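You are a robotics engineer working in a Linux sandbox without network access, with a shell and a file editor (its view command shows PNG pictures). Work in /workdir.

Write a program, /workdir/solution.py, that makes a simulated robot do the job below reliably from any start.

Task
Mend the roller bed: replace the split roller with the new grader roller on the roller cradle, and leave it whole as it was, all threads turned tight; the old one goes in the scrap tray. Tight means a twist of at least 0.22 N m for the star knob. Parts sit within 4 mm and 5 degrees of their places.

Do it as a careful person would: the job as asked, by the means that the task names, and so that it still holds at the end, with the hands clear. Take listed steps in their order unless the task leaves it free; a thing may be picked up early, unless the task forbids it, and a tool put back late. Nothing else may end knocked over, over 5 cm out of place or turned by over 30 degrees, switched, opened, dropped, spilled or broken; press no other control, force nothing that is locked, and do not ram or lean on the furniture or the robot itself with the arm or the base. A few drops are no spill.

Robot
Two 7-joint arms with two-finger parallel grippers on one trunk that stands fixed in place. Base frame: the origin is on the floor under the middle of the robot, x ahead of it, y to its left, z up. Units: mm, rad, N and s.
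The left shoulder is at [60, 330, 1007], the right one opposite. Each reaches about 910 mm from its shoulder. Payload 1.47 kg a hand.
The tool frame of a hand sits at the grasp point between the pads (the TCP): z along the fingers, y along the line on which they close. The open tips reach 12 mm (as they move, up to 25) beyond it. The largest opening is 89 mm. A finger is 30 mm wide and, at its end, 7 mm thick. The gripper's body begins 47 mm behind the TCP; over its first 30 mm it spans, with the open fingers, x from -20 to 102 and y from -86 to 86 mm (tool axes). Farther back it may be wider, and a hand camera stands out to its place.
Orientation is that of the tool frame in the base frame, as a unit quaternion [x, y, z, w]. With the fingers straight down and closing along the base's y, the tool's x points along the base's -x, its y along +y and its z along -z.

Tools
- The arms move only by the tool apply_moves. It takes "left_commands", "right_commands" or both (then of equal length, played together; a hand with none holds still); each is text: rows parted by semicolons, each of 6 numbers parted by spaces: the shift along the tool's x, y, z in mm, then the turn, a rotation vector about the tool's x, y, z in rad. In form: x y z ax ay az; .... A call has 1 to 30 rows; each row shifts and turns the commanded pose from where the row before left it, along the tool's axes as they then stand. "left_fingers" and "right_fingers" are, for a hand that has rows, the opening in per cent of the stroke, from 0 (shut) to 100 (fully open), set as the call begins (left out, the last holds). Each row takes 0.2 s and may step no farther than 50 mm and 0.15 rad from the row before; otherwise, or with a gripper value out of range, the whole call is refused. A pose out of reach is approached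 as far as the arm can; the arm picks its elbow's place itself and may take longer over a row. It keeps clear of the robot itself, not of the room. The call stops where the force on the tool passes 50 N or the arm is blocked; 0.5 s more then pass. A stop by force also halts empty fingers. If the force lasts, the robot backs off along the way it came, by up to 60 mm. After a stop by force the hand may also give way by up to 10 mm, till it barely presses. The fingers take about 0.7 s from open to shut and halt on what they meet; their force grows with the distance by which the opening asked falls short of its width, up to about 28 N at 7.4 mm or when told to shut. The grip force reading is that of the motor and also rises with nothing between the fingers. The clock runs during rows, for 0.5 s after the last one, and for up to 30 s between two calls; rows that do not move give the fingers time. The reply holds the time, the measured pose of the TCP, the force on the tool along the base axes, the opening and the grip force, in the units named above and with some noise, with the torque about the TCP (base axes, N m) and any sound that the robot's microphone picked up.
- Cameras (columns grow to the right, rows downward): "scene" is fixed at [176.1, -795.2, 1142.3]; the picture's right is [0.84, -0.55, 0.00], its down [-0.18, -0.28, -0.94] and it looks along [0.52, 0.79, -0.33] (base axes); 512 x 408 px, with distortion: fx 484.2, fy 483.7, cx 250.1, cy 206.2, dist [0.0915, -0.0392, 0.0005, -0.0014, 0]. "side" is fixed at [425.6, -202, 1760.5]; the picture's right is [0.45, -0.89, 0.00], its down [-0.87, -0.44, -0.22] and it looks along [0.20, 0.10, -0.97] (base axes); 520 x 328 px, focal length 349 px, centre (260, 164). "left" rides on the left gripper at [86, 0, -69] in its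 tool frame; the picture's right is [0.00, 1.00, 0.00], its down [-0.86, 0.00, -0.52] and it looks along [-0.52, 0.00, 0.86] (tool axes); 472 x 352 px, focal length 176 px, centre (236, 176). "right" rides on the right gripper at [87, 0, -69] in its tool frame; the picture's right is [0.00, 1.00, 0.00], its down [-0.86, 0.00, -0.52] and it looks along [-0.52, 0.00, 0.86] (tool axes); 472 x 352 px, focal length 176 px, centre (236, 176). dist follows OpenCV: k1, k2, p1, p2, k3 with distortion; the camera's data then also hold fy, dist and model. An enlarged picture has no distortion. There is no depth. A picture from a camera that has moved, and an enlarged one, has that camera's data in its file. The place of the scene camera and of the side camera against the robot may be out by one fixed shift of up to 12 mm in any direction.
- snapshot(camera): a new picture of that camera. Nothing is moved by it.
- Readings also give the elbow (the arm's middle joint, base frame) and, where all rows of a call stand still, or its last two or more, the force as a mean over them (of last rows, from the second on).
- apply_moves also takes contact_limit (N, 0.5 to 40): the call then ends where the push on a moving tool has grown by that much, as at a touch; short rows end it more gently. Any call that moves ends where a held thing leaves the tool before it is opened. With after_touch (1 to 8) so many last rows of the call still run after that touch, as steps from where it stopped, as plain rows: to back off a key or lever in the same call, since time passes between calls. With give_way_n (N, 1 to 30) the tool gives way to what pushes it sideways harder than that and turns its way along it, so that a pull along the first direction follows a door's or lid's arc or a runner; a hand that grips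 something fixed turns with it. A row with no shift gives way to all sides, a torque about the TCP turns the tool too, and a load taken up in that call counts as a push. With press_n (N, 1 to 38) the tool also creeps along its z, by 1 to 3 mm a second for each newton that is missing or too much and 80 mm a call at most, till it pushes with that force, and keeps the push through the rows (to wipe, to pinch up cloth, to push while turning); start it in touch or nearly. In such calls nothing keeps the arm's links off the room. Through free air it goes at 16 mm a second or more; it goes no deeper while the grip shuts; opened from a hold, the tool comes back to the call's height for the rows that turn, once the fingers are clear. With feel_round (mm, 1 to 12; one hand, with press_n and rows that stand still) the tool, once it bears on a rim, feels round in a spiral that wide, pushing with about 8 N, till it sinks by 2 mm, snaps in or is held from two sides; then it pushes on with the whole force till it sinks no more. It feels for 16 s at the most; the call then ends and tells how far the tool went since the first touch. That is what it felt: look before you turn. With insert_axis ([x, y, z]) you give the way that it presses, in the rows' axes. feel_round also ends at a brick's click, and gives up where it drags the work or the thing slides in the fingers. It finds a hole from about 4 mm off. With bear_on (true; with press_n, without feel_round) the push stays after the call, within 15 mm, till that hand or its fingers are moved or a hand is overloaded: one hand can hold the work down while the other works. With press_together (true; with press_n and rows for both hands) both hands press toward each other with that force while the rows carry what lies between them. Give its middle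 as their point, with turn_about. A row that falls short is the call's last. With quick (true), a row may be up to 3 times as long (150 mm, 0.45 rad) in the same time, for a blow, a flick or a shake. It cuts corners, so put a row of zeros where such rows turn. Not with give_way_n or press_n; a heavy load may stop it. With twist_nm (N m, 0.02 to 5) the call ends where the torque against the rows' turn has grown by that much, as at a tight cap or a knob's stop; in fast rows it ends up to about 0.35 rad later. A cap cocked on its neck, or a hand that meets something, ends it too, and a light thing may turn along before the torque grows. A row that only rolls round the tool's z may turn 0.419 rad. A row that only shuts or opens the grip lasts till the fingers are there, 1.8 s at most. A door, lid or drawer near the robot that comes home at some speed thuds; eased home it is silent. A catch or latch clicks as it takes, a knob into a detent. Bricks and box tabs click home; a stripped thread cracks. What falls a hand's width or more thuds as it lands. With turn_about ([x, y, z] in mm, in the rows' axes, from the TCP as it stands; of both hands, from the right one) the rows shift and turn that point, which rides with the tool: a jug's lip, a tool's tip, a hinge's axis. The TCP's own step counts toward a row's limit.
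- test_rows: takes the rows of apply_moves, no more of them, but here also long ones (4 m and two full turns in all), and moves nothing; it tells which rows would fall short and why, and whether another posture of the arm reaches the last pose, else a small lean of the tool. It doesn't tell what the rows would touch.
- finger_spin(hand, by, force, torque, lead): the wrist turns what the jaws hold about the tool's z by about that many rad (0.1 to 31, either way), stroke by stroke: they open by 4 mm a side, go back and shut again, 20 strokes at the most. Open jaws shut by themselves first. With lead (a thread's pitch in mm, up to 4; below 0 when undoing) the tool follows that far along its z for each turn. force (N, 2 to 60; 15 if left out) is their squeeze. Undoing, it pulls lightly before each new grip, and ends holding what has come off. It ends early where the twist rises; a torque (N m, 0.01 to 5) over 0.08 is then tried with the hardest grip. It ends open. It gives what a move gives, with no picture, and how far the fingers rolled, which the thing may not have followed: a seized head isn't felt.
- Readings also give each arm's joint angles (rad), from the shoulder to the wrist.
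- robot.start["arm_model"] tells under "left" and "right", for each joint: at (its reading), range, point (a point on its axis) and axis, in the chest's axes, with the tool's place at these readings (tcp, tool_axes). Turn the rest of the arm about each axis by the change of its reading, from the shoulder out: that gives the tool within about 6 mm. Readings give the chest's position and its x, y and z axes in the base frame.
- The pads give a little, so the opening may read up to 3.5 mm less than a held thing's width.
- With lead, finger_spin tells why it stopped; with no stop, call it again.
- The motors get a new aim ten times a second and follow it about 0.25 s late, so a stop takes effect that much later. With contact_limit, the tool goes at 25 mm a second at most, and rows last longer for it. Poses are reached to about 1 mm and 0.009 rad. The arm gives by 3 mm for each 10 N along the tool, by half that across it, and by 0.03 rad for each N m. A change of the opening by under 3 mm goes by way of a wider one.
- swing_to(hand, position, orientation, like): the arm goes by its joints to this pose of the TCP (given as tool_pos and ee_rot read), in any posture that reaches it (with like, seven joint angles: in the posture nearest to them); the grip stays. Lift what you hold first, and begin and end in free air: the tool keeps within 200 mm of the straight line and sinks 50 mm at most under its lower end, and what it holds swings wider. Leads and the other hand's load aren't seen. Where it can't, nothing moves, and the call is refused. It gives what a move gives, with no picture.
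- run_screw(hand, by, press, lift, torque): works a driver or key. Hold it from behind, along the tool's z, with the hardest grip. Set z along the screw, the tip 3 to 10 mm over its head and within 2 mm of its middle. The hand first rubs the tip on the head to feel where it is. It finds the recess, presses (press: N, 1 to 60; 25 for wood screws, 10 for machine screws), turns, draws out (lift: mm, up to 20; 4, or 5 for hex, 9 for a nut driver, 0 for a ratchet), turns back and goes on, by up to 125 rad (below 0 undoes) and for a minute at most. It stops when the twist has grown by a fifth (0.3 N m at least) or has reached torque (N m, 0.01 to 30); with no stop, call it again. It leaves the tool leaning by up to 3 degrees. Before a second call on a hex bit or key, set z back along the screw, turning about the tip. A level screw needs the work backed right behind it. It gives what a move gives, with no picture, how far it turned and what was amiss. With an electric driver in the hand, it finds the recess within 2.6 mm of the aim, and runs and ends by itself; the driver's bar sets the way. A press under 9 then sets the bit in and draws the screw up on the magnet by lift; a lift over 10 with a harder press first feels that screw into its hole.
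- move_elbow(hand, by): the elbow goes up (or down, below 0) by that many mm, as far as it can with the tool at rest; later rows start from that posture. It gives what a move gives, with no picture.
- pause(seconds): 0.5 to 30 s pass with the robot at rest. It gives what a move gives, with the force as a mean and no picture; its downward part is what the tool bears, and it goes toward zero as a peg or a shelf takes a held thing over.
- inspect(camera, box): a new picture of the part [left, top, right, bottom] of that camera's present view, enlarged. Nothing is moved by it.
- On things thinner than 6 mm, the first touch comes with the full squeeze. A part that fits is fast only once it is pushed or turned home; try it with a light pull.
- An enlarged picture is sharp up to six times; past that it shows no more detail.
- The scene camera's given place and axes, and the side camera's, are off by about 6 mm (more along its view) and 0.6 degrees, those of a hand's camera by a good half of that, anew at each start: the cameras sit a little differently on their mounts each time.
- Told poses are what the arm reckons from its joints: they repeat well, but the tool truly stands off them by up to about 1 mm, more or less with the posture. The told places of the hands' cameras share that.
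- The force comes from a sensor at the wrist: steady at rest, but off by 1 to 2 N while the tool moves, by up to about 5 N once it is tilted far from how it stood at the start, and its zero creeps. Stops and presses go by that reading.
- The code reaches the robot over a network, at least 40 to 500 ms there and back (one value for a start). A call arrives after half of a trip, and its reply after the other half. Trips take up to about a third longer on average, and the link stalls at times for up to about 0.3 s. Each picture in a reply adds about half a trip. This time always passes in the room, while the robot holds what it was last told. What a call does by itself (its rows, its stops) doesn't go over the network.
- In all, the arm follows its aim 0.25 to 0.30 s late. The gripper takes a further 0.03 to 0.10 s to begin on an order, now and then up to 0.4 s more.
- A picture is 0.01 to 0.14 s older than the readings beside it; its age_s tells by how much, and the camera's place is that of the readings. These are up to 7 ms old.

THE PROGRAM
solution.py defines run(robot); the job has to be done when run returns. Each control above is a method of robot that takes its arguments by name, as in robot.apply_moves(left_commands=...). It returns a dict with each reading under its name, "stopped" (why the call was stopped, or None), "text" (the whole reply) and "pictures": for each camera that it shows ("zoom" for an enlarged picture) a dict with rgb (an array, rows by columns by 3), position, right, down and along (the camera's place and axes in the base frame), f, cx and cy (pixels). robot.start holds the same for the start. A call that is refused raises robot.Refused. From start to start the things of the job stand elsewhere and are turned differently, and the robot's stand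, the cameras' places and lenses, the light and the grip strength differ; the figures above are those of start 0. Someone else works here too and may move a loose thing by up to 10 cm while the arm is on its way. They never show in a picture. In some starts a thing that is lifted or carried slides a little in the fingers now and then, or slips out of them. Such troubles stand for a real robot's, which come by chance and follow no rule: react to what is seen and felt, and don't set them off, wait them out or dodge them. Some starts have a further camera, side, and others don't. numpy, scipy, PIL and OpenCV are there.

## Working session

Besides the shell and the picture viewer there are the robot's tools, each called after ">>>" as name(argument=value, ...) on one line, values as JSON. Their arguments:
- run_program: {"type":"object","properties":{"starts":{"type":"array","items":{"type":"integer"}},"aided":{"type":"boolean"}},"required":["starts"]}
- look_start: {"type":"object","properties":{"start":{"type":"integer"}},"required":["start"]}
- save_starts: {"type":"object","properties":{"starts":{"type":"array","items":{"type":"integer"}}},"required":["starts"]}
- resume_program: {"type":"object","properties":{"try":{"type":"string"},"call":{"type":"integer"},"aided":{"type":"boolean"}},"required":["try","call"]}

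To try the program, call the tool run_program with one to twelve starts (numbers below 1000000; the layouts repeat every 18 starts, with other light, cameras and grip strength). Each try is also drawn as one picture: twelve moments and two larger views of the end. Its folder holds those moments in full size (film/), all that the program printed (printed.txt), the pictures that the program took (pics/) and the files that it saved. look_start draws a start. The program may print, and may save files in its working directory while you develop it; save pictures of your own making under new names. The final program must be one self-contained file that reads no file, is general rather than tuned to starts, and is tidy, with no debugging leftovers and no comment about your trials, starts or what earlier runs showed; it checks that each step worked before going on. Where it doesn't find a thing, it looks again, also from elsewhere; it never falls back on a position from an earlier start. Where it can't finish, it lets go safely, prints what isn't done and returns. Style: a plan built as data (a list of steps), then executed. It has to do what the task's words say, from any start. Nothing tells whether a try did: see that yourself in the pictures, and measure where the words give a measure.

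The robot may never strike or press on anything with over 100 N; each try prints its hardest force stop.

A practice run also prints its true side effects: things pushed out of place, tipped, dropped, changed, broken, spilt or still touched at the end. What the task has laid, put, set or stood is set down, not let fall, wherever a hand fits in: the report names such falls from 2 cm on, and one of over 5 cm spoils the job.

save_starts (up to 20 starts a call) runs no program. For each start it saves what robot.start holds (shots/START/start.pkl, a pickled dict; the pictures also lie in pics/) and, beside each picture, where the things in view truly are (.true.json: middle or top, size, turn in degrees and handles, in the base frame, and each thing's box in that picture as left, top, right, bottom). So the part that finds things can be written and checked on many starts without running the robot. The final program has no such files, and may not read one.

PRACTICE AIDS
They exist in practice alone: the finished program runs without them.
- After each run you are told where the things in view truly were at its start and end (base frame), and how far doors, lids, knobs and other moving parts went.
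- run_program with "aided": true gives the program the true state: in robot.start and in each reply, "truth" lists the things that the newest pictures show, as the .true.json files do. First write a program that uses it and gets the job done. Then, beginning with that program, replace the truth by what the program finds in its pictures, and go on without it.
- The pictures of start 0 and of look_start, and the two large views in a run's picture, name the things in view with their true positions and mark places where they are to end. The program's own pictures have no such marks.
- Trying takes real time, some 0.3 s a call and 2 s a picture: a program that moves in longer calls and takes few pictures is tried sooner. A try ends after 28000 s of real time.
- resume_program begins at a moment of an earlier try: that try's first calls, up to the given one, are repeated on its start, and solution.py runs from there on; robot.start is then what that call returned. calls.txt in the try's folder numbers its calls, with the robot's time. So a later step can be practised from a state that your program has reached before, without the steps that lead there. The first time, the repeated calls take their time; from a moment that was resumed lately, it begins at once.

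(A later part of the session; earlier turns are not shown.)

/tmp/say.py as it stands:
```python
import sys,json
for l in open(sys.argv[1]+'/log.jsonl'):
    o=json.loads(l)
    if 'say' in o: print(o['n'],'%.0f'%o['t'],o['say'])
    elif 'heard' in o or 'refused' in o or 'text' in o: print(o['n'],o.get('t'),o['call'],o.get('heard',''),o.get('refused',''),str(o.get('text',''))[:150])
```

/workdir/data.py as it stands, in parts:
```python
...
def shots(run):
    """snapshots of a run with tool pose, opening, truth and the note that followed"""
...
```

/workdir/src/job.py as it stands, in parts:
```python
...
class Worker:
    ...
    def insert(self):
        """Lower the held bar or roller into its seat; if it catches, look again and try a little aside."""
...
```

>>> run_program(starts=[0,1,2,4,5,6,7,9,11,12,14,15], aided=true)

```text
start 0: the program ran to its end; ended at 618 s after 299 calls; force stops 0; side effects: none; picture: runs/020_start0/film.png
truly, at the start (base frame, mm): grader roller middle [670.0, 40.0, 785.0], turned -90.0 degrees; grader roller middle [670.0, -20.0, 785.0], turned -90.0 degrees; grader roller middle [736.0, 220.0, 785.0], turned -90.0 degrees; grader roller middle [670.0, -140.0, 785.0], turned -90.0 degrees; keeper bar middle [592.0, -50.0, 800.0], turned -90.0 degrees; keeper bar middle [748.0, -50.0, 800.0], turned -90.0 degrees; star knob middle [592.0, -50.0, 822.0], turned -90.0 degrees; star knob middle [748.0, -50.0, 822.0], turned -90.0 degrees; split roller middle [670.0, -80.0, 785.0], turned -90.0 degrees; scrap tray top [670.0, -390.0, 744.0], turned -90.0 degrees; scrap tray middle [670.0, -390.0, 760.0], turned -90.0 degrees
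truly, at the end (base frame, mm): grader roller middle [670.0, 40.0, 785.0], turned -90.0 degrees; grader roller middle [670.0, -20.0, 785.0], turned -90.0 degrees; grader roller middle [736.0, 220.0, 785.0], turned -90.0 degrees; grader roller middle [670.0, -140.0, 785.0], turned -90.0 degrees; keeper bar middle [594.0, 273.0, 750.0], turned -90.0 degrees; keeper bar middle [670.0, -254.0, 750.0], turned 180.0 degrees; star knob middle [658.0, 381.0, 752.0], turned -115.0 degrees; star knob middle [800.0, -208.0, 752.0], turned -36.0 degrees; split roller middle [665.0, -317.0, 765.0], turned 88.0 degrees; scrap tray top [670.0, -400.0, 744.0], turned -89.0 degrees; scrap tray middle [670.0, -400.0, 760.0], turned -89.0 degrees
DROP far bar [  21. -151.  104.]
Setback: the far bar slipped out of the fingers.
DROP split roller [   0. -148.  119.]
Setback: the split roller slipped out of the fingers.
Stopped: no hand can get at the split roller. Not done: put the split roller in the scrap tray; put the new roller in the bed; put the far keeper bar back; put the near keeper bar back; screw the far star knob on tight; screw the near star knob on tight

start 1: the program ran to its end; ended at 1126 s after 515 calls; force stops 0; side effects: none; picture: runs/020_start1/film.png
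truly, at the start (base frame, mm): grader roller middle [670.0, 140.0, 785.0], turned -90.0 degrees; grader roller middle [670.0, 80.0, 785.0], turned -90.0 degrees; grader roller middle [752.0, 255.0, 785.0], turned -78.0 degrees; grader roller middle [670.0, -40.0, 785.0], turned -90.0 degrees; keeper bar middle [592.0, 50.0, 800.0], turned -90.0 degrees; keeper bar middle [748.0, 50.0, 800.0], turned -90.0 degrees; star knob middle [592.0, 50.0, 822.0], turned -90.0 degrees; star knob middle [748.0, 50.0, 822.0], turned -90.0 degrees; split roller middle [670.0, 20.0, 785.0], turned -90.0 degrees; scrap tray top [670.0, -290.0, 744.0], turned -90.0 degrees
truly, at the end (base frame, mm): grader roller middle [670.0, 141.0, 785.0], turned -90.0 degrees; grader roller middle [670.0, 79.0, 785.0], turned -90.0 degrees; grader roller middle [728.0, 190.0, 767.0], turned -77.0 degrees; grader roller middle [670.0, -40.0, 785.0], turned -90.0 degrees; keeper bar middle [593.0, 360.0, 750.0], turned 90.0 degrees; keeper bar middle [710.0, -154.0, 750.0], turned 0.0 degrees; star knob middle [761.0, 422.0, 752.0], turned -123.0 degrees; star knob middle [696.0, 410.0, 752.0], turned -7.0 degrees; split roller middle [671.0, -294.0, 769.0], turned -92.0 degrees; scrap tray top [669.0, -294.0, 744.0], turned -92.0 degrees; scrap tray middle [669.0, -294.0, 760.0], turned -92.0 degrees; roller cradle middle [743.0, 298.0, 765.0], turned -80.0 degrees
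DROP far knob [ 70.  55. 116.]
Setback: the far knob slipped out of the fingers.
DROP far bar [  41. -190.   87.]
Setback: the far bar slipped out of the fingers.
DROP far bar [ -18. -146.   99.]
Setback: the far bar slipped out of the fingers.
DROP new roller [ 62. 149. 118.]
Setback: the new roller slipped out of the fingers.
Stopped: the new roller is nowhere to be seen. Not done: put the new roller in the bed; put the far keeper bar back; put the near keeper bar back; screw the far star knob on tight; screw the near star knob on tight

start 2: the program ran to its end; ended at 677 s after 332 calls; force stops 0; side effects: none; picture: runs/020_start2/film.png
truly, at the start (base frame, mm): grader roller middle [670.0, 140.0, 785.0], turned -90.0 degrees; grader roller middle [670.0, 80.0, 785.0], turned -90.0 degrees; grader roller middle [705.0, 255.0, 785.0], turned -88.0 degrees; grader roller middle [670.0, -40.0, 785.0], turned -90.0 degrees; keeper bar middle [592.0, 50.0, 800.0], turned -90.0 degrees; keeper bar middle [748.0, 50.0, 800.0], turned -90.0 degrees; star knob middle [592.0, 50.0, 822.0], turned -90.0 degrees; star knob middle [748.0, 50.0, 822.0], turned -90.0 degrees; split roller middle [670.0, 20.0, 785.0], turned -90.0 degrees; scrap tray top [670.0, -290.0, 744.0], turned -90.0 degrees; roller cradle middle [703.0, 296.0, 765.0], turned -88.0 degrees; scrap tray middle [670.0, -290.0, 760.0], turned -90.0 degrees
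truly, at the end (base frame, mm): grader roller middle [670.0, 141.0, 785.0], turned -90.0 degrees; grader roller middle [670.0, 81.0, 785.0], turned -90.0 degrees; grader roller middle [705.0, 255.0, 785.0], turned -88.0 degrees; grader roller middle [670.0, -40.0, 785.0], turned -90.0 degrees; keeper bar middle [658.0, 422.0, 750.0], turned 0.0 degrees; keeper bar middle [773.0, 32.0, 796.0], turned -14.0 degrees; star knob middle [606.0, 482.0, 752.0], turned -101.0 degrees; star knob middle [749.0, 482.0, 752.0], turned -60.0 degrees; split roller middle [669.0, 19.0, 785.0], turned -90.0 degrees; scrap tray top [670.0, -290.0, 744.0], turned -90.0 degrees; scrap tray middle [670.0, -290.0, 760.0], turned -90.0 degrees; roller cradle middle [703.0, 296.0, 765.0], turned -88.0 degrees
DROP far bar [ 74. -13. 116.]
Setback: the far bar slipped out of the fingers.
Stopped: the far bar is nowhere to be seen. Not done: lift off the far keeper bar; put the split roller in the scrap tray; put the new roller in the bed; put the far keeper bar back; put the near keeper bar back; screw the far star knob on tight; screw the near star knob on tight

start 4: the program ran to its end; ended at 974 s after 544 calls; force stops 0; side effects: none; picture: runs/020_start4/film.png
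truly, at the start (base frame, mm): grader roller middle [670.0, 140.0, 785.0], turned -90.0 degrees; grader roller middle [670.0, 80.0, 785.0], turned -90.0 degrees; grader roller middle [702.0, 321.0, 785.0], turned -117.0 degrees; grader roller middle [670.0, -40.0, 785.0], turned -90.0 degrees; keeper bar middle [592.0, 50.0, 800.0], turned -90.0 degrees; keeper bar middle [748.0, 50.0, 800.0], turned -90.0 degrees; star knob middle [592.0, 50.0, 822.0], turned -90.0 degrees; star knob middle [748.0, 50.0, 822.0], turned -90.0 degrees; split roller middle [670.0, 20.0, 785.0], turned -90.0 degrees; scrap tray top [670.0, -290.0, 744.0], turned -90.0 degrees; scrap tray middle [670.0, -290.0, 760.0], turned -90.0 degrees
truly, at the end (base frame, mm): grader roller middle [670.0, 140.0, 785.0], turned -90.0 degrees; grader roller middle [670.0, 80.0, 785.0], turned -90.0 degrees; grader roller middle [702.0, 321.0, 785.0], turned -117.0 degrees; grader roller middle [670.0, -40.0, 785.0], turned -90.0 degrees; keeper bar middle [657.0, -407.0, 750.0], turned -180.0 degrees; keeper bar middle [683.0, -151.0, 750.0], turned 0.0 degrees; star knob middle [593.0, 422.0, 752.0], turned -122.0 degrees; star knob middle [800.0, 459.0, 752.0], turned -28.0 degrees; split roller middle [722.0, -215.0, 765.0], turned -92.0 degrees; scrap tray top [670.0, -298.0, 744.0], turned -90.0 degrees; roller cradle middle [720.0, 357.0, 765.0], turned -117.0 degrees; scrap tray middle [670.0, -298.0, 760.0], turned -90.0 degrees
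DROP far knob [100.  66. 107.]
Setback: the far knob slipped out of the fingers.
Setback: the fingers did not get round the far knob.
DROP far knob [120. 305.  97.]
Setback: the far knob slipped out of the fingers.
Setback: the near bar slipped out of the fingers.
DROP split roller [  -1. -265.   91.]
Setback: the split roller slipped out of the fingers.
Setback: the fingers did not get round the split roller.
Stopped: no hand can get at the split roller. Not done: put the split roller in the scrap tray; put the new roller in the bed; put the far keeper bar back; put the near keeper bar back; screw the far star knob on tight; screw the near star knob on tight

start 5: the program ran to its end; ended at 1223 s after 633 calls; force stops 0; side effects: none; picture: runs/020_start5/film.png
truly, at the start (base frame, mm): grader roller middle [670.0, 40.0, 785.0], turned -90.0 degrees; grader roller middle [670.0, -20.0, 785.0], turned -90.0 degrees; grader roller middle [665.0, 240.0, 785.0], turned -125.0 degrees; grader roller middle [670.0, -140.0, 785.0], turned -90.0 degrees; keeper bar middle [592.0, -50.0, 800.0], turned -90.0 degrees; keeper bar middle [748.0, -50.0, 800.0], turned -90.0 degrees; star knob middle [592.0, -50.0, 822.0], turned -90.0 degrees; star knob middle [748.0, -50.0, 822.0], turned -90.0 degrees; split roller middle [670.0, -80.0, 785.0], turned -90.0 degrees; scrap tray top [670.0, -390.0, 744.0], turned -90.0 degrees; roller cradle middle [688.0, 274.0, 765.0], turned -125.0 degrees; scrap tray middle [670.0, -390.0, 760.0], turned -90.0 degrees
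truly, at the end (base frame, mm): grader roller middle [670.0, 40.0, 785.0], turned -90.0 degrees; grader roller middle [670.0, -21.0, 785.0], turned -90.0 degrees; grader roller middle [671.0, -81.0, 785.0], turned -90.0 degrees; grader roller middle [670.0, -140.0, 785.0], turned -90.0 degrees; keeper bar middle [592.0, -50.0, 800.0], turned -90.0 degrees; keeper bar middle [748.0, -50.0, 800.0], turned -90.0 degrees; star knob middle [592.0, -50.0, 822.0], turned -11.0 degrees; star knob middle [748.0, -50.0, 822.0], turned -152.0 degrees; split roller middle [671.0, -390.0, 769.0], turned -90.0 degrees; scrap tray top [670.0, -390.0, 744.0], turned -90.0 degrees; scrap tray middle [670.0, -390.0, 760.0], turned -90.0 degrees; roller cradle middle [688.0, 274.0, 765.0], turned -125.0 degrees
DROP near knob [ -72. -129.  108.]
Setback: the near knob slipped out of the fingers.
DROP near knob [ -68. -266.   85.]
Setback: the near knob slipped out of the fingers.
DROP split roller [   1. -178.  106.]
Setback: the split roller slipped out of the fingers.
The roller bed is mended.

start 6: the program ran to its end; ended at 1122 s after 524 calls; force stops 0; side effects: none; picture: runs/020_start6/film.png
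truly, at the start (base frame, mm): grader roller middle [670.0, 140.0, 785.0], turned -90.0 degrees; grader roller middle [670.0, 80.0, 785.0], turned -90.0 degrees; grader roller middle [772.0, 315.0, 785.0], turned -115.0 degrees; grader roller middle [670.0, -40.0, 785.0], turned -90.0 degrees; keeper bar middle [592.0, 50.0, 800.0], turned -90.0 degrees; keeper bar middle [748.0, 50.0, 800.0], turned -90.0 degrees; star knob middle [592.0, 50.0, 822.0], turned -90.0 degrees; star knob middle [748.0, 50.0, 822.0], turned -90.0 degrees; split roller middle [670.0, 20.0, 785.0], turned -90.0 degrees; scrap tray top [670.0, -290.0, 744.0], turned -90.0 degrees; scrap tray middle [670.0, -290.0, 760.0], turned -90.0 degrees
truly, at the end (base frame, mm): grader roller middle [670.0, 140.0, 785.0], turned -90.0 degrees; grader roller middle [670.0, 80.0, 785.0], turned -90.0 degrees; grader roller middle [772.0, 315.0, 785.0], turned -115.0 degrees; grader roller middle [669.0, -40.0, 785.0], turned -90.0 degrees; keeper bar middle [591.0, 363.0, 750.0], turned 90.0 degrees; keeper bar middle [766.0, -8.0, 795.0], turned 3.0 degrees; star knob middle [659.0, 483.0, 752.0], turned -102.0 degrees; star knob middle [657.0, 410.0, 752.0], turned 163.0 degrees; split roller middle [671.0, 20.0, 785.0], turned -90.0 degrees; scrap tray top [670.0, -290.0, 744.0], turned -90.0 degrees; scrap tray middle [670.0, -290.0, 760.0], turned -90.0 degrees; roller cradle middle [789.0, 352.0, 765.0], turned -115.0 degrees
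DROP far knob [ 15. 249. 100.]
Setback: the far knob slipped out of the fingers.
DROP far knob [ 67. 463.  48.]
Setback: the far knob slipped out of the fingers.
DROP far bar [ 61. -68. 108.]
Setback: the far bar slipped out of the fingers.
Stopped: no hand can get at the far bar. Not done: lift off the far keeper bar; put the split roller in the scrap tray; put the new roller in the bed; put the far keeper bar back; put the near keeper bar back; screw the far star knob on tight; screw the near star knob on tight

start 7: the program ran to its end; ended at 1054 s after 573 calls; force stops 0; side effects: none; picture: runs/020_start7/film.png
truly, at the start (base frame, mm): grader roller middle [720.0, 240.0, 785.0], turned -90.0 degrees; grader roller middle [720.0, 180.0, 785.0], turned -90.0 degrees; grader roller middle [684.0, 429.0, 785.0], turned -91.0 degrees; grader roller middle [720.0, 60.0, 785.0], turned -90.0 degrees; keeper bar middle [642.0, 150.0, 800.0], turned -90.0 degrees; keeper bar middle [798.0, 150.0, 800.0], turned -90.0 degrees; star knob middle [642.0, 150.0, 822.0], turned -90.0 degrees; star knob middle [798.0, 150.0, 822.0], turned -90.0 degrees; split roller middle [720.0, 120.0, 785.0], turned -90.0 degrees; scrap tray top [720.0, -190.0, 744.0], turned -90.0 degrees; scrap tray middle [720.0, -190.0, 760.0], turned -90.0 degrees
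truly, at the end (base frame, mm): grader roller middle [720.0, 240.0, 785.0], turned -90.0 degrees; grader roller middle [720.0, 181.0, 785.0], turned -90.0 degrees; grader roller middle [684.0, 429.0, 785.0], turned -91.0 degrees; grader roller middle [720.0, 60.0, 785.0], turned -90.0 degrees; keeper bar middle [706.0, 607.0, 750.0], turned 0.0 degrees; keeper bar middle [773.0, -57.0, 750.0], turned 1.0 degrees; star knob middle [656.0, 667.0, 752.0], turned -110.0 degrees; star knob middle [825.0, 342.0, 752.0], turned -136.0 degrees; split roller middle [682.0, 738.0, 765.0], turned -90.0 degrees; scrap tray top [720.0, -190.0, 744.0], turned -90.0 degrees; roller cradle middle [685.0, 470.0, 765.0], turned -91.0 degrees
DROP far bar [ 75. -13. 116.]
Setback: the far bar slipped out of the fingers.
DROP split roller [   1. -192.   92.]
Setback: the split roller slipped out of the fingers.
Stopped: the split roller could not be brought to its place. Not done: put the split roller in the scrap tray; put the new roller in the bed; put the far keeper bar back; put the near keeper bar back; screw the far star knob on tight; screw the near star knob on tight

start 9: the program ran to its end; ended at 1084 s after 666 calls; force stops 0; side effects: none; picture: runs/020_start9/film.png
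truly, at the start (base frame, mm): grader roller middle [670.0, 140.0, 785.0], turned -90.0 degrees; grader roller middle [670.0, 80.0, 785.0], turned -90.0 degrees; grader roller middle [654.0, 314.0, 785.0], turned -105.0 degrees; grader roller middle [670.0, -40.0, 785.0], turned -90.0 degrees; keeper bar middle [592.0, 50.0, 800.0], turned -90.0 degrees; keeper bar middle [748.0, 50.0, 800.0], turned -90.0 degrees; star knob middle [592.0, 50.0, 822.0], turned -90.0 degrees; star knob middle [748.0, 50.0, 822.0], turned -90.0 degrees; split roller middle [670.0, 20.0, 785.0], turned -90.0 degrees; scrap tray top [670.0, -290.0, 744.0], turned -90.0 degrees; scrap tray middle [670.0, -290.0, 760.0], turned -90.0 degrees
truly, at the end (base frame, mm): grader roller middle [670.0, 140.0, 785.0], turned -90.0 degrees; grader roller middle [670.0, 80.0, 785.0], turned -90.0 degrees; grader roller middle [654.0, 314.0, 785.0], turned -105.0 degrees; grader roller middle [670.0, -40.0, 785.0], turned -90.0 degrees; keeper bar middle [592.0, 50.0, 800.0], turned -90.0 degrees; keeper bar middle [748.0, 50.0, 800.0], turned -90.0 degrees; star knob middle [711.0, 469.0, 752.0], turned -101.0 degrees; star knob middle [801.0, 253.0, 752.0], turned -7.0 degrees; split roller middle [670.0, 20.0, 785.0], turned -90.0 degrees; scrap tray top [670.0, -290.0, 744.0], turned -90.0 degrees; roller cradle middle [664.0, 353.0, 765.0], turned -105.0 degrees; scrap tray middle [670.0, -290.0, 760.0], turned -90.0 degrees
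DROP far knob [ 88.  39. 118.]
Setback: the far knob slipped out of the fingers.
Stopped: the far knob could not be brought to its place. Not done: unscrew the far star knob; lift off the near keeper bar; lift off the far keeper bar; put the split roller in the scrap tray; put the new roller in the bed; put the far keeper bar back; put the near keeper bar back; screw the far star knob on tight; screw the near star knob on tight

start 11: the program ran to its end; ended at 925 s after 432 calls; force stops 0; side effects: none; picture: runs/020_start11/film.png
truly, at the start (base frame, mm): grader roller middle [670.0, 190.0, 785.0], turned -90.0 degrees; grader roller middle [670.0, 130.0, 785.0], turned -90.0 degrees; grader roller middle [764.0, 355.0, 785.0], turned -98.0 degrees; grader roller middle [670.0, 10.0, 785.0], turned -90.0 degrees; keeper bar middle [592.0, 100.0, 800.0], turned -90.0 degrees; keeper bar middle [748.0, 100.0, 800.0], turned -90.0 degrees; star knob middle [592.0, 100.0, 822.0], turned -90.0 degrees; star knob middle [748.0, 100.0, 822.0], turned -90.0 degrees; split roller middle [670.0, 70.0, 785.0], turned -90.0 degrees; scrap tray top [670.0, -240.0, 744.0], turned -90.0 degrees; scrap tray middle [670.0, -240.0, 760.0], turned -90.0 degrees
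truly, at the end (base frame, mm): grader roller middle [670.0, 190.0, 785.0], turned -90.0 degrees; grader roller middle [670.0, 130.0, 785.0], turned -90.0 degrees; grader roller middle [764.0, 355.0, 785.0], turned -98.0 degrees; grader roller middle [670.0, 10.0, 785.0], turned -90.0 degrees; keeper bar middle [658.0, -96.0, 750.0], turned -178.0 degrees; keeper bar middle [605.0, 426.0, 750.0], turned 90.0 degrees; star knob middle [589.0, -144.0, 752.0], turned 81.0 degrees; star knob middle [684.0, -156.0, 756.0], turned 10.0 degrees; split roller middle [618.0, -103.0, 774.0], turned -139.0 degrees; scrap tray top [670.0, -240.0, 744.0], turned -90.0 degrees; roller cradle middle [770.0, 395.0, 765.0], turned -98.0 degrees; scrap tray middle [670.0, -240.0, 760.0], turned -90.0 degrees
DROP near knob [-74. -85. 111.]
Setback: the near knob slipped out of the fingers.
DROP near bar [ -17. -179.  104.]
Setback: the near bar slipped out of the fingers.
DROP split roller [  -1. -104.  119.]
Setback: the split roller slipped out of the fingers.
Stopped: the split roller is nowhere to be seen. Not done: put the split roller in the scrap tray; put the new roller in the bed; put the far keeper bar back; put the near keeper bar back; screw the far star knob on tight; screw the near star knob on tight

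start 12: the program ran to its end; ended at 968 s after 518 calls; force stops 0; side effects: none; picture: runs/020_start12/film.png
truly, at the start (base frame, mm): grader roller middle [670.0, 140.0, 785.0], turned -90.0 degrees; grader roller middle [670.0, 80.0, 785.0], turned -90.0 degrees; grader roller middle [733.0, 279.0, 785.0], turned -72.0 degrees; grader roller middle [670.0, -40.0, 785.0], turned -90.0 degrees; keeper bar middle [592.0, 50.0, 800.0], turned -90.0 degrees; keeper bar middle [748.0, 50.0, 800.0], turned -90.0 degrees; star knob middle [592.0, 50.0, 822.0], turned -90.0 degrees; star knob middle [748.0, 50.0, 822.0], turned -90.0 degrees; split roller middle [670.0, 20.0, 785.0], turned -90.0 degrees; scrap tray top [670.0, -290.0, 744.0], turned -90.0 degrees; scrap tray middle [670.0, -290.0, 760.0], turned -90.0 degrees
truly, at the end (base frame, mm): grader roller middle [670.0, 140.0, 785.0], turned -90.0 degrees; grader roller middle [670.0, 80.0, 785.0], turned -90.0 degrees; grader roller middle [670.0, 20.0, 785.0], turned -90.0 degrees; grader roller middle [670.0, -40.0, 785.0], turned -90.0 degrees; keeper bar middle [591.0, 49.0, 800.0], turned -90.0 degrees; keeper bar middle [749.0, 50.0, 800.0], turned -90.0 degrees; star knob middle [592.0, 50.0, 822.0], turned 47.0 degrees; star knob middle [748.0, 50.0, 822.0], turned -15.0 degrees; split roller middle [672.0, -289.0, 769.0], turned -90.0 degrees; scrap tray top [670.0, -290.0, 744.0], turned -90.0 degrees; scrap tray middle [670.0, -290.0, 760.0], turned -90.0 degrees; roller cradle middle [720.0, 318.0, 765.0], turned -72.0 degrees
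DROP far bar [ 58. -82. 108.]
Setback: the far bar slipped out of the fingers.
The roller bed is mended.

start 14: the program ran to its end; ended at 386 s after 204 calls; force stops 0; side effects: none; picture: runs/020_start14/film.png
truly, at the start (base frame, mm): grader roller middle [670.0, 90.0, 785.0], turned -90.0 degrees; grader roller middle [670.0, 30.0, 785.0], turned -90.0 degrees; grader roller middle [636.0, 204.0, 785.0], turned -84.0 degrees; grader roller middle [670.0, -90.0, 785.0], turned -90.0 degrees; keeper bar middle [592.0, 0.0, 800.0], turned -90.0 degrees; keeper bar middle [748.0, 0.0, 800.0], turned -90.0 degrees; star knob middle [592.0, 0.0, 822.0], turned -90.0 degrees; star knob middle [748.0, 0.0, 822.0], turned -90.0 degrees; split roller middle [670.0, -30.0, 785.0], turned -90.0 degrees; scrap tray top [670.0, -340.0, 744.0], turned -90.0 degrees; roller cradle middle [632.0, 245.0, 765.0], turned -84.0 degrees; scrap tray middle [670.0, -340.0, 760.0], turned -90.0 degrees
truly, at the end (base frame, mm): grader roller middle [670.0, 91.0, 785.0], turned -90.0 degrees; grader roller middle [670.0, 29.0, 785.0], turned -90.0 degrees; grader roller middle [636.0, 204.0, 785.0], turned -84.0 degrees; grader roller middle [670.0, -90.0, 785.0], turned -90.0 degrees; keeper bar middle [592.0, 0.0, 800.0], turned -90.0 degrees; keeper bar middle [748.0, 0.0, 800.0], turned -90.0 degrees; star knob middle [647.0, 69.0, 761.0], turned -50.0 degrees; star knob middle [748.0, 0.0, 822.0], turned -90.0 degrees; split roller middle [670.0, -30.0, 785.0], turned -90.0 degrees; scrap tray top [670.0, -340.0, 744.0], turned -90.0 degrees; scrap tray middle [670.0, -340.0, 760.0], turned -90.0 degrees; roller cradle middle [632.0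, 245.0, 765.0], turned -84.0 degrees
DROP near knob [-30.  72. 108.]
Setback: the near knob slipped out of the fingers.
Stopped: no hand can get at the near knob. Not done: unscrew the near star knob; unscrew the far star knob; lift off the near keeper bar; lift off the far keeper bar; put the split roller in the scrap tray; put the new roller in the bed; put the far keeper bar back; put the near keeper bar back; screw the far star knob on tight; screw the near star knob on tight

start 15: the program ran to its end; ended at 882 s after 408 calls; force stops 0; side effects: none; picture: runs/020_start15/film.png
truly, at the start (base frame, mm): grader roller middle [670.0, 90.0, 785.0], turned -90.0 degrees; grader roller middle [670.0, 30.0, 785.0], turned -90.0 degrees; grader roller middle [672.0, 274.0, 785.0], turned -53.0 degrees; grader roller middle [670.0, -90.0, 785.0], turned -90.0 degrees; keeper bar middle [592.0, 0.0, 800.0], turned -90.0 degrees; keeper bar middle [748.0, 0.0, 800.0], turned -90.0 degrees; star knob middle [592.0, 0.0, 822.0], turned -90.0 degrees; star knob middle [748.0, 0.0, 822.0], turned -90.0 degrees; split roller middle [670.0, -30.0, 785.0], turned -90.0 degrees; scrap tray top [670.0, -340.0, 744.0], turned -90.0 degrees; roller cradle middle [648.0, 307.0, 765.0], turned -53.0 degrees; scrap tray middle [670.0, -340.0, 760.0], turned -90.0 degrees
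truly, at the end (base frame, mm): grader roller middle [670.0, 90.0, 785.0], turned -90.0 degrees; grader roller middle [670.0, 30.0, 785.0], turned -90.0 degrees; grader roller middle [687.0, 188.0, 765.0], turned -60.0 degrees; grader roller middle [670.0, -90.0, 785.0], turned -90.0 degrees; keeper bar middle [658.0, 480.0, 750.0], turned 180.0 degrees; keeper bar middle [749.0, -204.0, 750.0], turned 180.0 degrees; star knob middle [581.0, -192.0, 752.0], turned -141.0 degrees; star knob middle [801.0, 155.0, 752.0], turned -81.0 degrees; split roller middle [672.0, -344.0, 769.0], turned -90.0 degrees; scrap tray top [670.0, -340.0, 744.0], turned -90.0 degrees; scrap tray middle [670.0, -340.0, 760.0], turned -90.0 degrees; roller cradle middle [648.0, 308.0, 765.0], turned -53.0 degrees
DROP near bar [ -36. -294.   75.]
Setback: the near bar slipped out of the fingers.
DROP near bar [-22. 374.  87.]
Setback: the near bar slipped out of the fingers.
DROP new roller [  2. 202. 114.]
Setback: the new roller slipped out of the fingers.
Stopped: the new roller is nowhere to be seen. Not done: put the new roller in the bed; put the far keeper bar back; put the near keeper bar back; screw the far star knob on tight; screw the near star knob on tight
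```

```bash
cd /workdir && for s in 1 15 2 11; do echo "== $s"; python /tmp/say.py runs/020_start$s | cut -c1-170 | tac | awk '{print} /DROP/{exit}' | tac | head -24; done; ls runs/020_start1/film
```

```text
== 1
450 969 DROP new roller [62.28, 148.89, 117.78]
451 970.2 apply_moves thud  
454 975 SETBACK the new roller slipped out of the fingers
458 980 find new roller 1 0.32 [728.2, 190.58, 766.64] [0.03, 0.01, 1.0] 15.57
468 1000 find new roller 3 0.33 [728.79, 190.69, 767.24] [0.05, -0.01, 1.0] 15.53
471 1009 find new roller 1 0.52 [724.39, 191.49, 789.24] [0.31, 0.1, 0.94] 15.57
482 1032 find new roller 3 0.33 [728.67, 190.53, 767.47] [0.05, -0.01, 1.0] 15.56
485 1042 find new roller 1 0.28 [730.02, 193.96, 762.39] [0.0, 0.0, 1.0] 13.67
488 1051 find new roller 1 0.33 [724.92, 223.46, 815.26] [-0.23, -0.07, 0.97] 30.6
499 1074 find new roller 3 0.32 [729.05, 190.95, 767.29] [0.05, 0.01, 1.0] 15.39
502 1085 find new roller 1 0.27 [729.53, 194.52, 764.22] [0.04, 0.01, 1.0] 15.0
506 1098 find new roller 1 0.51 [725.25, 197.44, 773.54] [0.16, 0.07, 0.99] 4.69
511 1110 find new roller 1 0.0 [672.79, -78.9, 835.31] [-0.0, -0.0, 1.0] 7.85
514 1119 find new roller 1 0.0 [545.0, -577.5, 845.22] [0.0, 0.0, 1.0] 42.0
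== 15
353 756 DROP new roller [2.1, 202.05, 114.3]
354 757.0 apply_moves thud  
357 762 SETBACK the new roller slipped out of the fingers
361 767 find new roller 1 0.56 [686.7, 190.76, 779.37] [0.25, 0.14, 0.96] 26.66
372 787 find new roller 3 0.34 [686.88, 187.79, 764.82] [0.01, 0.0, 1.0] 30.04
375 795 find new roller 1 0.64 [685.9, 187.97, 772.06] [0.05, 0.03, 1.0] 29.97
378 803 find new roller 1 0.61 [684.49, 193.21, 775.89] [0.22, 0.13, 0.97] 21.69
382 813 find new roller 1 0.33 [686.94, 189.98, 762.64] [0.0, 0.0, 1.0] 30.0
386 825 find new roller 1 0.32 [687.34, 186.86, 764.04] [0.03, 0.02, 1.0] 27.9
390 836 find new roller 1 0.41 [677.88, 124.44, 814.78] [0.18, 0.07, 0.98] 48.61
401 857 find new roller 3 0.33 [686.64, 187.81, 765.17] [0.0, 0.0, 1.0] 30.22
404 867 find new roller 1 0.0 [670.0, -115.0, 814.9] [0.0, 0.0, 1.0] 6.0
407 875 find new roller 1 0.0 [547.5, -350.0, 814.9] [0.0, 0.0, 1.0] 138.0
== 2
226 476 DROP far bar [73.77, -13.09, 115.73]
230 481 SETBACK the far bar slipped out of the fingers
234 487 find far bar 1 0.3 [770.89, 37.91, 765.56] [0.27, 0.96, -0.0] 164.08
246 506 find far bar 3 0.13 [709.7, 16.52, 785.36] [0.01, -0.99, -0.12] 1.16
250 515 find far bar 1 0.31 [779.61, 31.74, 763.73] [0.25, 0.97, 0.01] 165.7
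262 535 find far bar 3 0.24 [760.87, 31.13, 805.23] [0.17, 0.97, -0.17] 166.02
266 545 find far bar 1 0.32 [815.23, -59.76, 832.77] [0.99, -0.11, -0.0] 83.78
276 561 find far bar 3 0.19 [905.47, 21.33, 750.54] [0.48, -0.07, 0.87] 81.85
280 570 find far bar 1 0.39 [731.04, 3.78, 765.23] [0.09, -0.99, -0.06] 4.99
290 588 find far bar 3 0.11 [725.01, 25.43, 783.52] [0.01, -0.95, -0.3] 0.17
295 601 find far bar 1 0.32 [807.68, -148.31, 835.33] [0.99, -0.11, 0.0] 83.83
306 620 find far bar 3 0.21 [761.03, 40.17, 793.65] [0.39, 0.73, 0.56] 165.41
311 632 find far bar 1 0.15 [740.68, 13.34, 870.08] [-0.96, -0.26, -0.0] -74.8
315 641 find far bar 1 0.42 [851.07, -171.18, 776.46] [0.99, -0.12, -0.0] 82.83
326 662 find far bar 3 0.27 [725.44, -10.52, 857.55] [-0.93, -0.3, 0.19] -67.12
331 672 find far bar 1 0.04 [617.94, 462.88, 828.71] [-0.03, -1.0, 0.0] -1.63
== 11
367 773 DROP split roller [-0.84, -104.26, 118.84]
371 779 SETBACK the split roller slipped out of the fingers
375 785 find split roller 1 0.51 [619.83, -100.82, 789.08] [0.19, -0.21, 0.96] 129.89
386 804 find split roller 3 0.28 [617.8, -102.7, 774.7] [0.04, -0.04, 1.0] 131.97
389 814 find split roller 1 0.69 [618.42, -102.45, 776.9] [0.15, -0.16, 0.98] 130.33
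392 822 find split roller 1 0.53 [619.2, -99.2, 780.29] [0.11, -0.11, 0.99] 129.15
395 831 find split roller 1 0.65 [618.09, -102.48, 772.17] [0.14, -0.16, 0.98] 134.17
399 843 find split roller 1 0.12 [621.97, -100.52, 764.9] [-0.26, -0.05, 0.96] -3.38
403 855 find split roller 1 0.5 [618.39, -113.9, 783.82] [0.02, -0.03, 1.0] 129.93
407 866 find split roller 1 0.27 [808.94, 189.13, 845.87] [-0.12, 0.21, 0.97] 118.56
418 888 find split roller 3 0.09 [671.27, -37.36, 870.4] [-0.47, 0.02, 0.88] -0.96
421 898 find split roller 1 0.18 [509.92, 499.19, 805.26] [0.01, 0.0, 1.0] -164.28
430 916 find split roller 3 0.07 [603.79, 406.4, 762.57] [-0.0, 0.18, 0.98] 105.64
00_0s.png
01_40s.png
02_81s.png
03_136s.png
04_196s.png
05_282s.png
06_352s.png
07_483s.png
08_680s.png
09_838s.png
10_979s.png
11_1126s.png
```

```bash
cd /workdir && for s in 7 9; do echo "== $s"; python /tmp/say.py runs/020_start$s | cut -c1-170 | tac | awk '{print} /DROP/{exit}' | tac | head -28; done; for s in 0 4 6 14; do echo "== $s"; python /tmp/say.py runs/020_start$s | cut -c1-170 | tac | awk '{print} /DROP/{exit}' | tac | head -12; done; cat data.py /tmp/mont.py
```

```text
== 7
292 593 DROP split roller [0.76, -192.06, 91.58]
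296 599 SETBACK the split roller slipped out of the fingers
300 604 find split roller 1 0.67 [724.39, -23.34, 763.95] [0.0, -0.0, 1.0] 2.6
309 620 find split roller 3 0.72 [724.24, -23.36, 765.27] [-0.01, -0.02, 1.0] 2.62
309 620 rescue left [2.62, 15.0, -15.0] grip [-0.0, 15.0, 0.0] [6.35, 0.0, 18.78] False False
324 669 in hand split roller 0.64 [0.09, 0.0, -2.55] -1.47
331 680 confirm split roller 0.74 [679.45, 734.2, 764.64] 0.8
331 680 rescue left [0.8, 15.0, 0.0] grip [-0.0, 15.0, 0.0] [-1.42, 0.0, 5.31] False False
341 695 in hand split roller 0.72 [0.51, 0.0, -1.97] -0.52
348 706 confirm split roller 0.76 [681.0, 738.7, 764.68] 0.31
348 706 rescue left [0.31, 15.0, -0.0] grip [-0.0, 15.0, 0.0] [-1.42, 0.0, 5.31] False False
357 720 in hand split roller 0.69 [-0.51, 0.0, -3.14] -1.79
364 731 confirm split roller 0.77 [681.77, 740.09, 764.57] 0.11
364 731 rescue left [0.11, 15.0, 0.0] grip [-0.0, 15.0, 0.0] [-1.42, 0.0, 5.31] False False
374 746 in hand split roller 0.68 [-0.69, 0.0, -2.75] -1.16
381 757 confirm split roller 0.77 [681.16, 739.61, 764.62] 0.14
381 757 rescue left [0.14, 15.0, -0.0] grip [-0.0, 15.0, 0.0] [-1.42, 0.0, 5.31] False False
391 772 in hand split roller 0.69 [-0.71, 0.0, -2.21] -1.24
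398 784 confirm split roller 0.77 [680.28, 738.73, 764.62] 0.33
398 784 rescue left [0.33, 15.0, 0.0] grip [-0.0, 15.0, 0.0] [-1.42, 0.0, 5.31] False False
408 799 in hand split roller 0.71 [-0.09, 0.0, -2.32] -0.19
415 810 confirm split roller 0.76 [680.55, 738.95, 764.59] 0.34
415 810 rescue left [0.34, 15.0, -0.0] grip [-0.0, 15.0, 0.0] [-1.42, 0.0, 5.31] False False
425 825 in hand split roller 0.7 [-0.75, 0.0, -3.52] -1.21
432 836 confirm split roller 0.77 [679.91, 739.22, 764.59] 0.34
432 836 rescue left [0.34, 15.0, -0.0] grip [-0.0, 15.0, 0.0] [-1.42, 0.0, 5.31] False False
441 850 in hand split roller 0.71 [0.43, 0.0, -3.15] -1.56
448 861 confirm split roller 0.75 [680.52, 739.54, 764.6] 0.25
== 9
183 377 DROP far knob [87.83, 38.71, 118.4]
187 382 SETBACK the far knob slipped out of the fingers
191 386 find far knob 1 0.74 [858.57, 89.21, 751.24] [0.0, -0.0, -1.0] 149.93
204 400 find far knob 3 0.61 [857.11, 89.51, 754.27] [-0.0, -0.02, -1.0] -159.85
204 400 rescue left [-9.85, 30.0, -1.18] grip [0.0, -150.14, 0.0] [0.67, 0.0, -17.26] False False
214 422 in hand far knob 0.67 [0.4, 0.0, -0.99] -0.21
222 434 find far knob 1 0.73 [801.18, 253.61, 749.84] [0.0, -0.0, -1.0] -168.9
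235 449 find far knob 3 0.65 [801.05, 253.77, 753.73] [-0.01, -0.0, -1.0] -116.95
235 449 rescue left [-11.95, 15.0, -0.34] grip [-0.0, -164.64, 0.0] [-5.18, 0.0, -16.68] False False
245 468 in hand far knob 0.67 [0.73, 0.0, -0.85] 0.24
253 480 find far knob 1 0.74 [801.81, 252.96, 750.79] [0.0, 0.01, -1.0] -22.87
265 494 find far knob 3 0.63 [801.81, 252.62, 753.68] [-0.0, -0.05, -1.0] 79.63
265 494 rescue left [-10.37, 15.0, -2.56] grip [-0.0, -165.38, 0.0] [-5.47, -0.0, -16.61] False False
276 514 in hand far knob 0.7 [0.36, 0.0, -0.22] 1.53
287 529 find far knob 1 0.73 [802.1, 254.07, 750.9] [-0.0, -0.0, -1.0] -165.82
299 542 find far knob 3 0.65 [801.67, 254.12, 753.93] [-0.0, -0.0, -1.0] 141.64
299 542 rescue left [-8.36, 15.0, -0.16] grip [-0.0, -164.8, 0.0] [-5.24, 0.0, -16.67] False False
310 563 in hand far knob 0.65 [-0.05, 0.0, -1.73] 1.34
319 576 find far knob 1 0.73 [801.4, 252.28, 750.94] [0.0, 0.0, -1.0] -3.42
331 589 find far knob 3 0.69 [801.21, 252.27, 753.68] [0.0, -0.02, -1.0] 47.2
331 589 rescue left [-12.8, 15.0, -0.88] grip [-0.0, -165.45, 0.0] [-5.5, -0.0, -16.61] False False
342 610 in hand far knob 0.67 [0.17, 0.0, -0.81] 1.97
350 622 find far knob 1 0.75 [800.63, 254.07, 754.13] [0.01, 0.0, -1.0] 9.47
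362 635 find far knob 3 0.6 [800.75, 254.16, 753.98] [0.01, -0.01, -1.0] 9.37
362 635 rescue left [-5.64, 15.0, -0.66] grip [0.0, -165.51, 0.0] [-5.52, -0.0, -16.6] False False
372 653 in hand far knob 0.68 [1.57, 0.0, -1.07] 1.57
380 665 find far knob 1 0.73 [801.43, 252.96, 750.9] [-0.0, 0.0, -1.0] 168.78
392 678 find far knob 3 0.68 [801.21, 252.94, 753.62] [0.01, -0.03, -1.0] 65.58
== 0
277 578 DROP split roller [0.47, -148.37, 118.67]
281 584 SETBACK the split roller slipped out of the fingers
285 589 find split roller 1 0.76 [665.55, -318.22, 764.12] [0.0, -0.0, 1.0] -2.11
297 609 find split roller 3 0.67 [665.44, -317.79, 765.26] [-0.0, -0.0, 1.0] -2.01
== 4
506 907 DROP split roller [-1.15, -265.19, 90.52]
510 912 SETBACK the split roller slipped out of the fingers
514 916 find split roller 1 0.69 [671.14, -201.55, 761.4] [-0.01, 0.0, 1.0] -2.32
524 932 find split roller 3 0.68 [670.68, -202.2, 765.08] [-0.0, -0.0, 1.0] -1.93
524 932 rescue right [-1.93, -0.0, -15.0] grip [0.0, 0.0, -0.0] [-0.0, 0.0, 11.5] False False
529 945 SETBACK the fingers did not get round the split roller
533 949 find split roller 1 0.66 [720.9, -213.64, 767.67] [0.0, 0.0, 1.0] -1.69
542 964 find split roller 3 0.66 [722.34, -214.24, 763.99] [0.0, -0.02, 1.0] -1.74
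== 6
413 885 DROP far bar [61.02, -67.55, 108.01]
417 891 SETBACK the far bar slipped out of the fingers
421 897 find far bar 1 0.41 [770.44, -11.92, 812.68] [0.03, -1.0, -0.01] 1.95
433 918 find far bar 3 0.19 [893.88, -59.04, 727.59] [0.98, 0.01, -0.19] 90.46
436 928 find far bar 1 0.34 [727.55, -9.38, 807.56] [0.03, 1.0, 0.0] 178.59
446 946 find far bar 3 0.4 [865.03, -7.97, 791.72] [0.64, 0.07, 0.76] 82.01
450 956 find far bar 1 0.75 [766.25, -9.75, 792.91] [0.07, -1.0, 0.05] 2.81
462 978 find far bar 3 0.18 [896.08, 9.18, 743.0] [0.56, -0.02, 0.83] 91.71
467 991 find far bar 1 0.27 [862.38, -162.38, 771.87] [1.0, -0.02, -0.0] 88.62
479 1016 find far bar 3 0.18 [893.57, -162.59, 739.54] [0.97, -0.0, 0.23] 89.83
485 1031 find far bar 1 0.26 [835.54, 23.53, 803.56] [1.0, -0.0, -0.0] 89.76
498 1056 find far bar 3 0.18 [892.71, 8.64, 750.45] [0.45, 0.0, 0.89] 90.05
== 14
96 214 DROP near knob [-29.59, 72.5, 107.86]
100 220 SETBACK the near knob slipped out of the fingers
104 225 find near knob 1 0.16 [716.95, -22.12, 785.31] [-0.35, 0.61, -0.71] -72.9
117 239 find near knob 3 0.21 [648.77, 60.26, 765.09] [-0.21, 0.89, -0.4] -28.7
121 247 find near knob 1 0.3 [708.24, -4.8, 816.48] [-0.5, 0.86, -0.09] -15.66
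134 262 find near knob 3 0.34 [727.49, -52.43, 806.75] [0.98, 0.02, 0.2] 79.97
138 271 find near knob 1 0.43 [646.87, 66.67, 758.13] [0.29, -0.49, 0.82] -1.0
142 278 find near knob 1 0.25 [709.45, 8.6, 811.46] [0.45, -0.78, 0.43] -111.47
159 298 find near knob 3 0.22 [648.43, 61.48, 762.89] [-0.12, 0.98, -0.18] -147.32
165 312 find near knob 1 0.3 [646.7, 58.96, 772.59] [-0.29, 0.5, 0.82] 136.79
169 320 find near knob 1 0.14 [514.8, 427.74, 839.61] [0.5, 0.86, -0.09] -151.36
173 327 find near knob 1 0.18 [736.85, -26.25, 820.27] [-0.45, 0.79, 0.42] 81.12
import json,glob,os,numpy as np,cv2
from scipy.spatial.transform import Rotation as Rot
def shots(run):
    """snapshots of a run with tool pose, opening, truth and the note that followed"""
    L=[json.loads(l) for l in open(run+'/log.jsonl')];out=[];step='';last={}
    files=sorted((f for f in glob.glob(run+'/pics/*.png') if not os.path.basename(f).startswith('000_')),key=lambda f:int(os.path.basename(f).split('_')[0]));k=0
    for i,o in enumerate(L):
        if 'tool_pos' in o: last[o['side']]=o
        if o.get('say','').startswith('STEP'): step=o['say'][5:]
        if o.get('call') in('snapshot','inspect') and 'refused' not in o:
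            f=files[k:k+1];k+=1
            if not f: continue
            assert f[0].endswith('zoom.png' if o['call']=='inspect' else o['side']+'.png'),(f,o['n'])
            o={**last[o['side']],**o}
            T=np.eye(4);T[:3,3]=o['tool_pos'];T[:3,:3]=Rot.from_quat(o['ee_rot']).as_matrix()
            says=[]
            for x in L[i+1:i+5]:
                if 'say' in x: says.append(x['say'])
                elif x.get('call')!='inspect': break
            out.append(dict(file=f[0],tool=T,opening=o['opening'],truth=o.get('truth',[]),side=o['side'],n=o['n'],step=step,says=says,zoom=o['call']=='inspect',ff=o['finger_force']))
    return out
def picture(s):
    c=json.load(open(s['file'][:-4]+'.json'));c={k:(np.array(v) if isinstance(v,list) else v) for k,v in c.items()}
    c['rgb']=cv2.imread(s['file'])[...,::-1].copy();return c
import sys,cv2,numpy as np
out,cols,scale=sys.argv[1],int(sys.argv[2]),float(sys.argv[3])
ims=[cv2.imread(f) for f in sys.argv[4:]]
ims=[cv2.resize(i,None,fx=scale,fy=scale,interpolation=cv2.INTER_CUBIC if scale>1 else cv2.INTER_AREA) for i in ims]
H=max(i.shape[0] for i in ims);W=max(i.shape[1] for i in ims)
rows=(len(ims)+cols-1)//cols
m=np.zeros((rows*H,cols*W,3),np.uint8)
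for k,i in enumerate(ims): m[k//cols*H:k//cols*H+i.shape[0],k%cols*W:k%cols*W+i.shape[1]]=i
cv2.imwrite(out,m)
```

```bash
cd /workdir && cat > /tmp/pick.py <<'E'
import sys;sys.path.insert(0,'/workdir')
from data import *
out=[]
for a in sys.argv[1:]:
    r,ns=a.split(':');S={s['n']:s for s in shots('/workdir/runs/'+r)}
    for n in ns.split(','):
        k=min(S,key=lambda k:abs(k-int(n)));out.append(S[k]['file'])
print(' '.join(out))
E
python /tmp/mont.py view/m1.png 3 1 $(python /tmp/pick.py 020_start2:234,246,262 020_start6:421,433,450 020_start1:458 020_start15:361 020_start11:375)
```

```text
(no output)
```

View /workdir/view/m1.png

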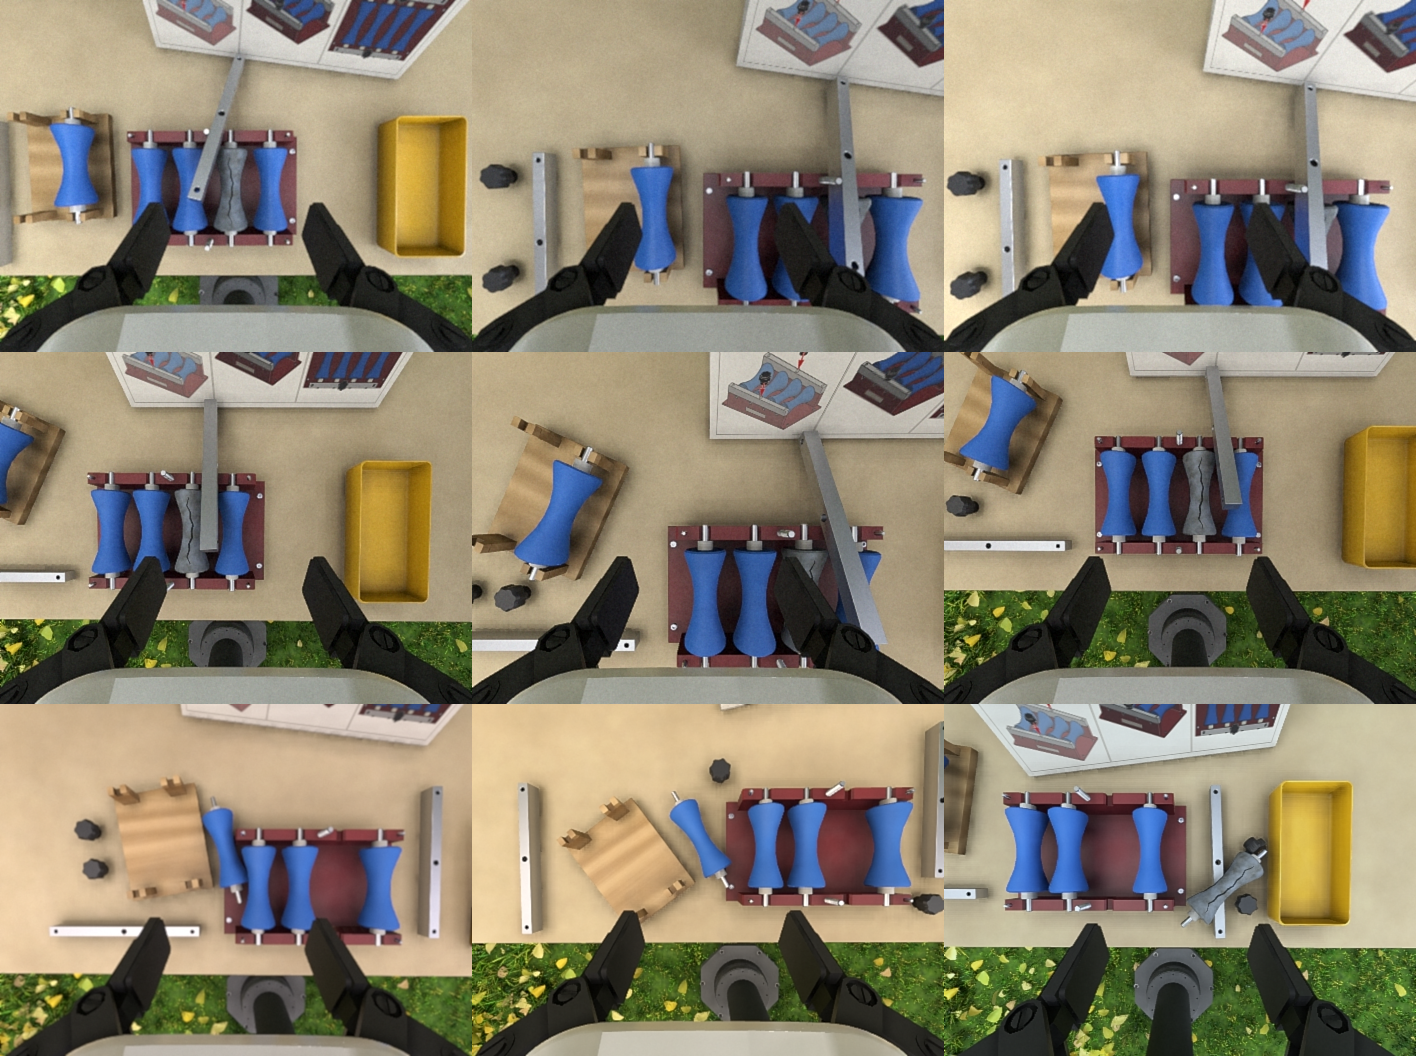

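```bash
cd /workdir && ls runs; cat > /tmp/real.py <<'E'
import json,glob,numpy as np
from scipy.spatial.transform import Rotation as R
tot=0
for r in sorted(glob.glob('/workdir/runs/0*')):
    try: L=[json.loads(l) for l in open(r+'/log.jsonl')]
    except Exception: continue
    step='';forced=-99;steps=0;st=int(r.split('start')[1]);y0=[-50,50,50,50,50,-50,50,150,100,50,150,100,50,100,0,0,100,50][st%18];x0=720 if st%18==7 else 670
    for i,o in enumerate(L):
        t=o.get('say','')
        if t.startswith('STEP'): step=t[5:];steps+=1
        if t.startswith('DROP'): forced=o['n']
        if 'slipped' in t and o['n']-forced>6:
            C=[x for x in L[max(0,i-14):i] if 'tool_pos' in x]
            k=[j for j,x in enumerate(C) if x['opening']<6]
            j=k[0] if k else len(C)-1
            f=lambda x:str(np.round(np.array(x['tool_pos'])-(x0,y0,740)).astype(int).tolist())
            print(r[-11:],o['n'],step[:28],'|',f(C[j-1]),'->',f(C[j]),C[j].get('args'),C[j].get('heard',''),str(C[j].get('stopped'))[:50])
    tot+=steps
print(tot/11)
E
python /tmp/real.py | cut -c1-260
```

```text
002_start0
003_start0
004_start0
005_start0
006_start14
007_start14
008_start0
008_start14
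009_start10
009_start11
009_start14
009_start2
009_start5
009_start7
010_start14
011_start0
011_start11
012_start0
012_start11
012_start5
013_start14
013_start7
014_start19
014_start20
014_start21
014_start22
014_start24
014_start26
014_start27
014_start28
014_start30
014_start31
014_start33
014_start35
015_start0
015_start19
016_start0
016_start1
016_start12
017_start13
017_start3
017_start4
017_start6
017_start8
017_start9
018_start13
018_start15
018_start16
018_start17
018_start3
018_start4
018_start8
018_start9
019_start0
019_start10
019_start13
019_start2
020_start0
020_start1
020_start11
020_start12
020_start14
020_start15
020_start2
020_start4
020_start5
020_start6
020_start7
020_start9
014_start28 247 put the near keeper bar back | [-12, -228, 68] -> [-12, -228, 125] {'left_commands': 4}  None
/015_start0 184 lift off the near keeper bar | [-78, -1, 119] -> [-36, -156, 119] {'right_commands': 14}  stopped in row 10 (right hand): the held thing lef
015_start19 460 screw the near star knob on  | [77, 374, 84] -> [24, 249, 97] {'left_commands': 26}  stopped in row 10 (left hand): the held thing left
017_start13 200 lift off the far keeper bar | [52, -214, 84] -> [54, -216, 67] {'left_commands': 2}  None
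/017_start3 72 unscrew the near star knob | [-78, 0, 133] -> [-69, -307, 79] {'right_commands': 30}  stopped in row 27 (right hand): the held thing lef
019_start13 204 put the far keeper bar back | [91, -203, 64] -> [91, -202, 48] {'contact_limit': 4, 'right_commands': 18}  stopped in row 9 (right hand): the force on the to
/020_start4 443 lift off the near keeper bar | [-79, 0, 78] -> [-78, 1, 113] {'contact_limit': 16, 'right_commands': 10}  None
38.45454545454545
```

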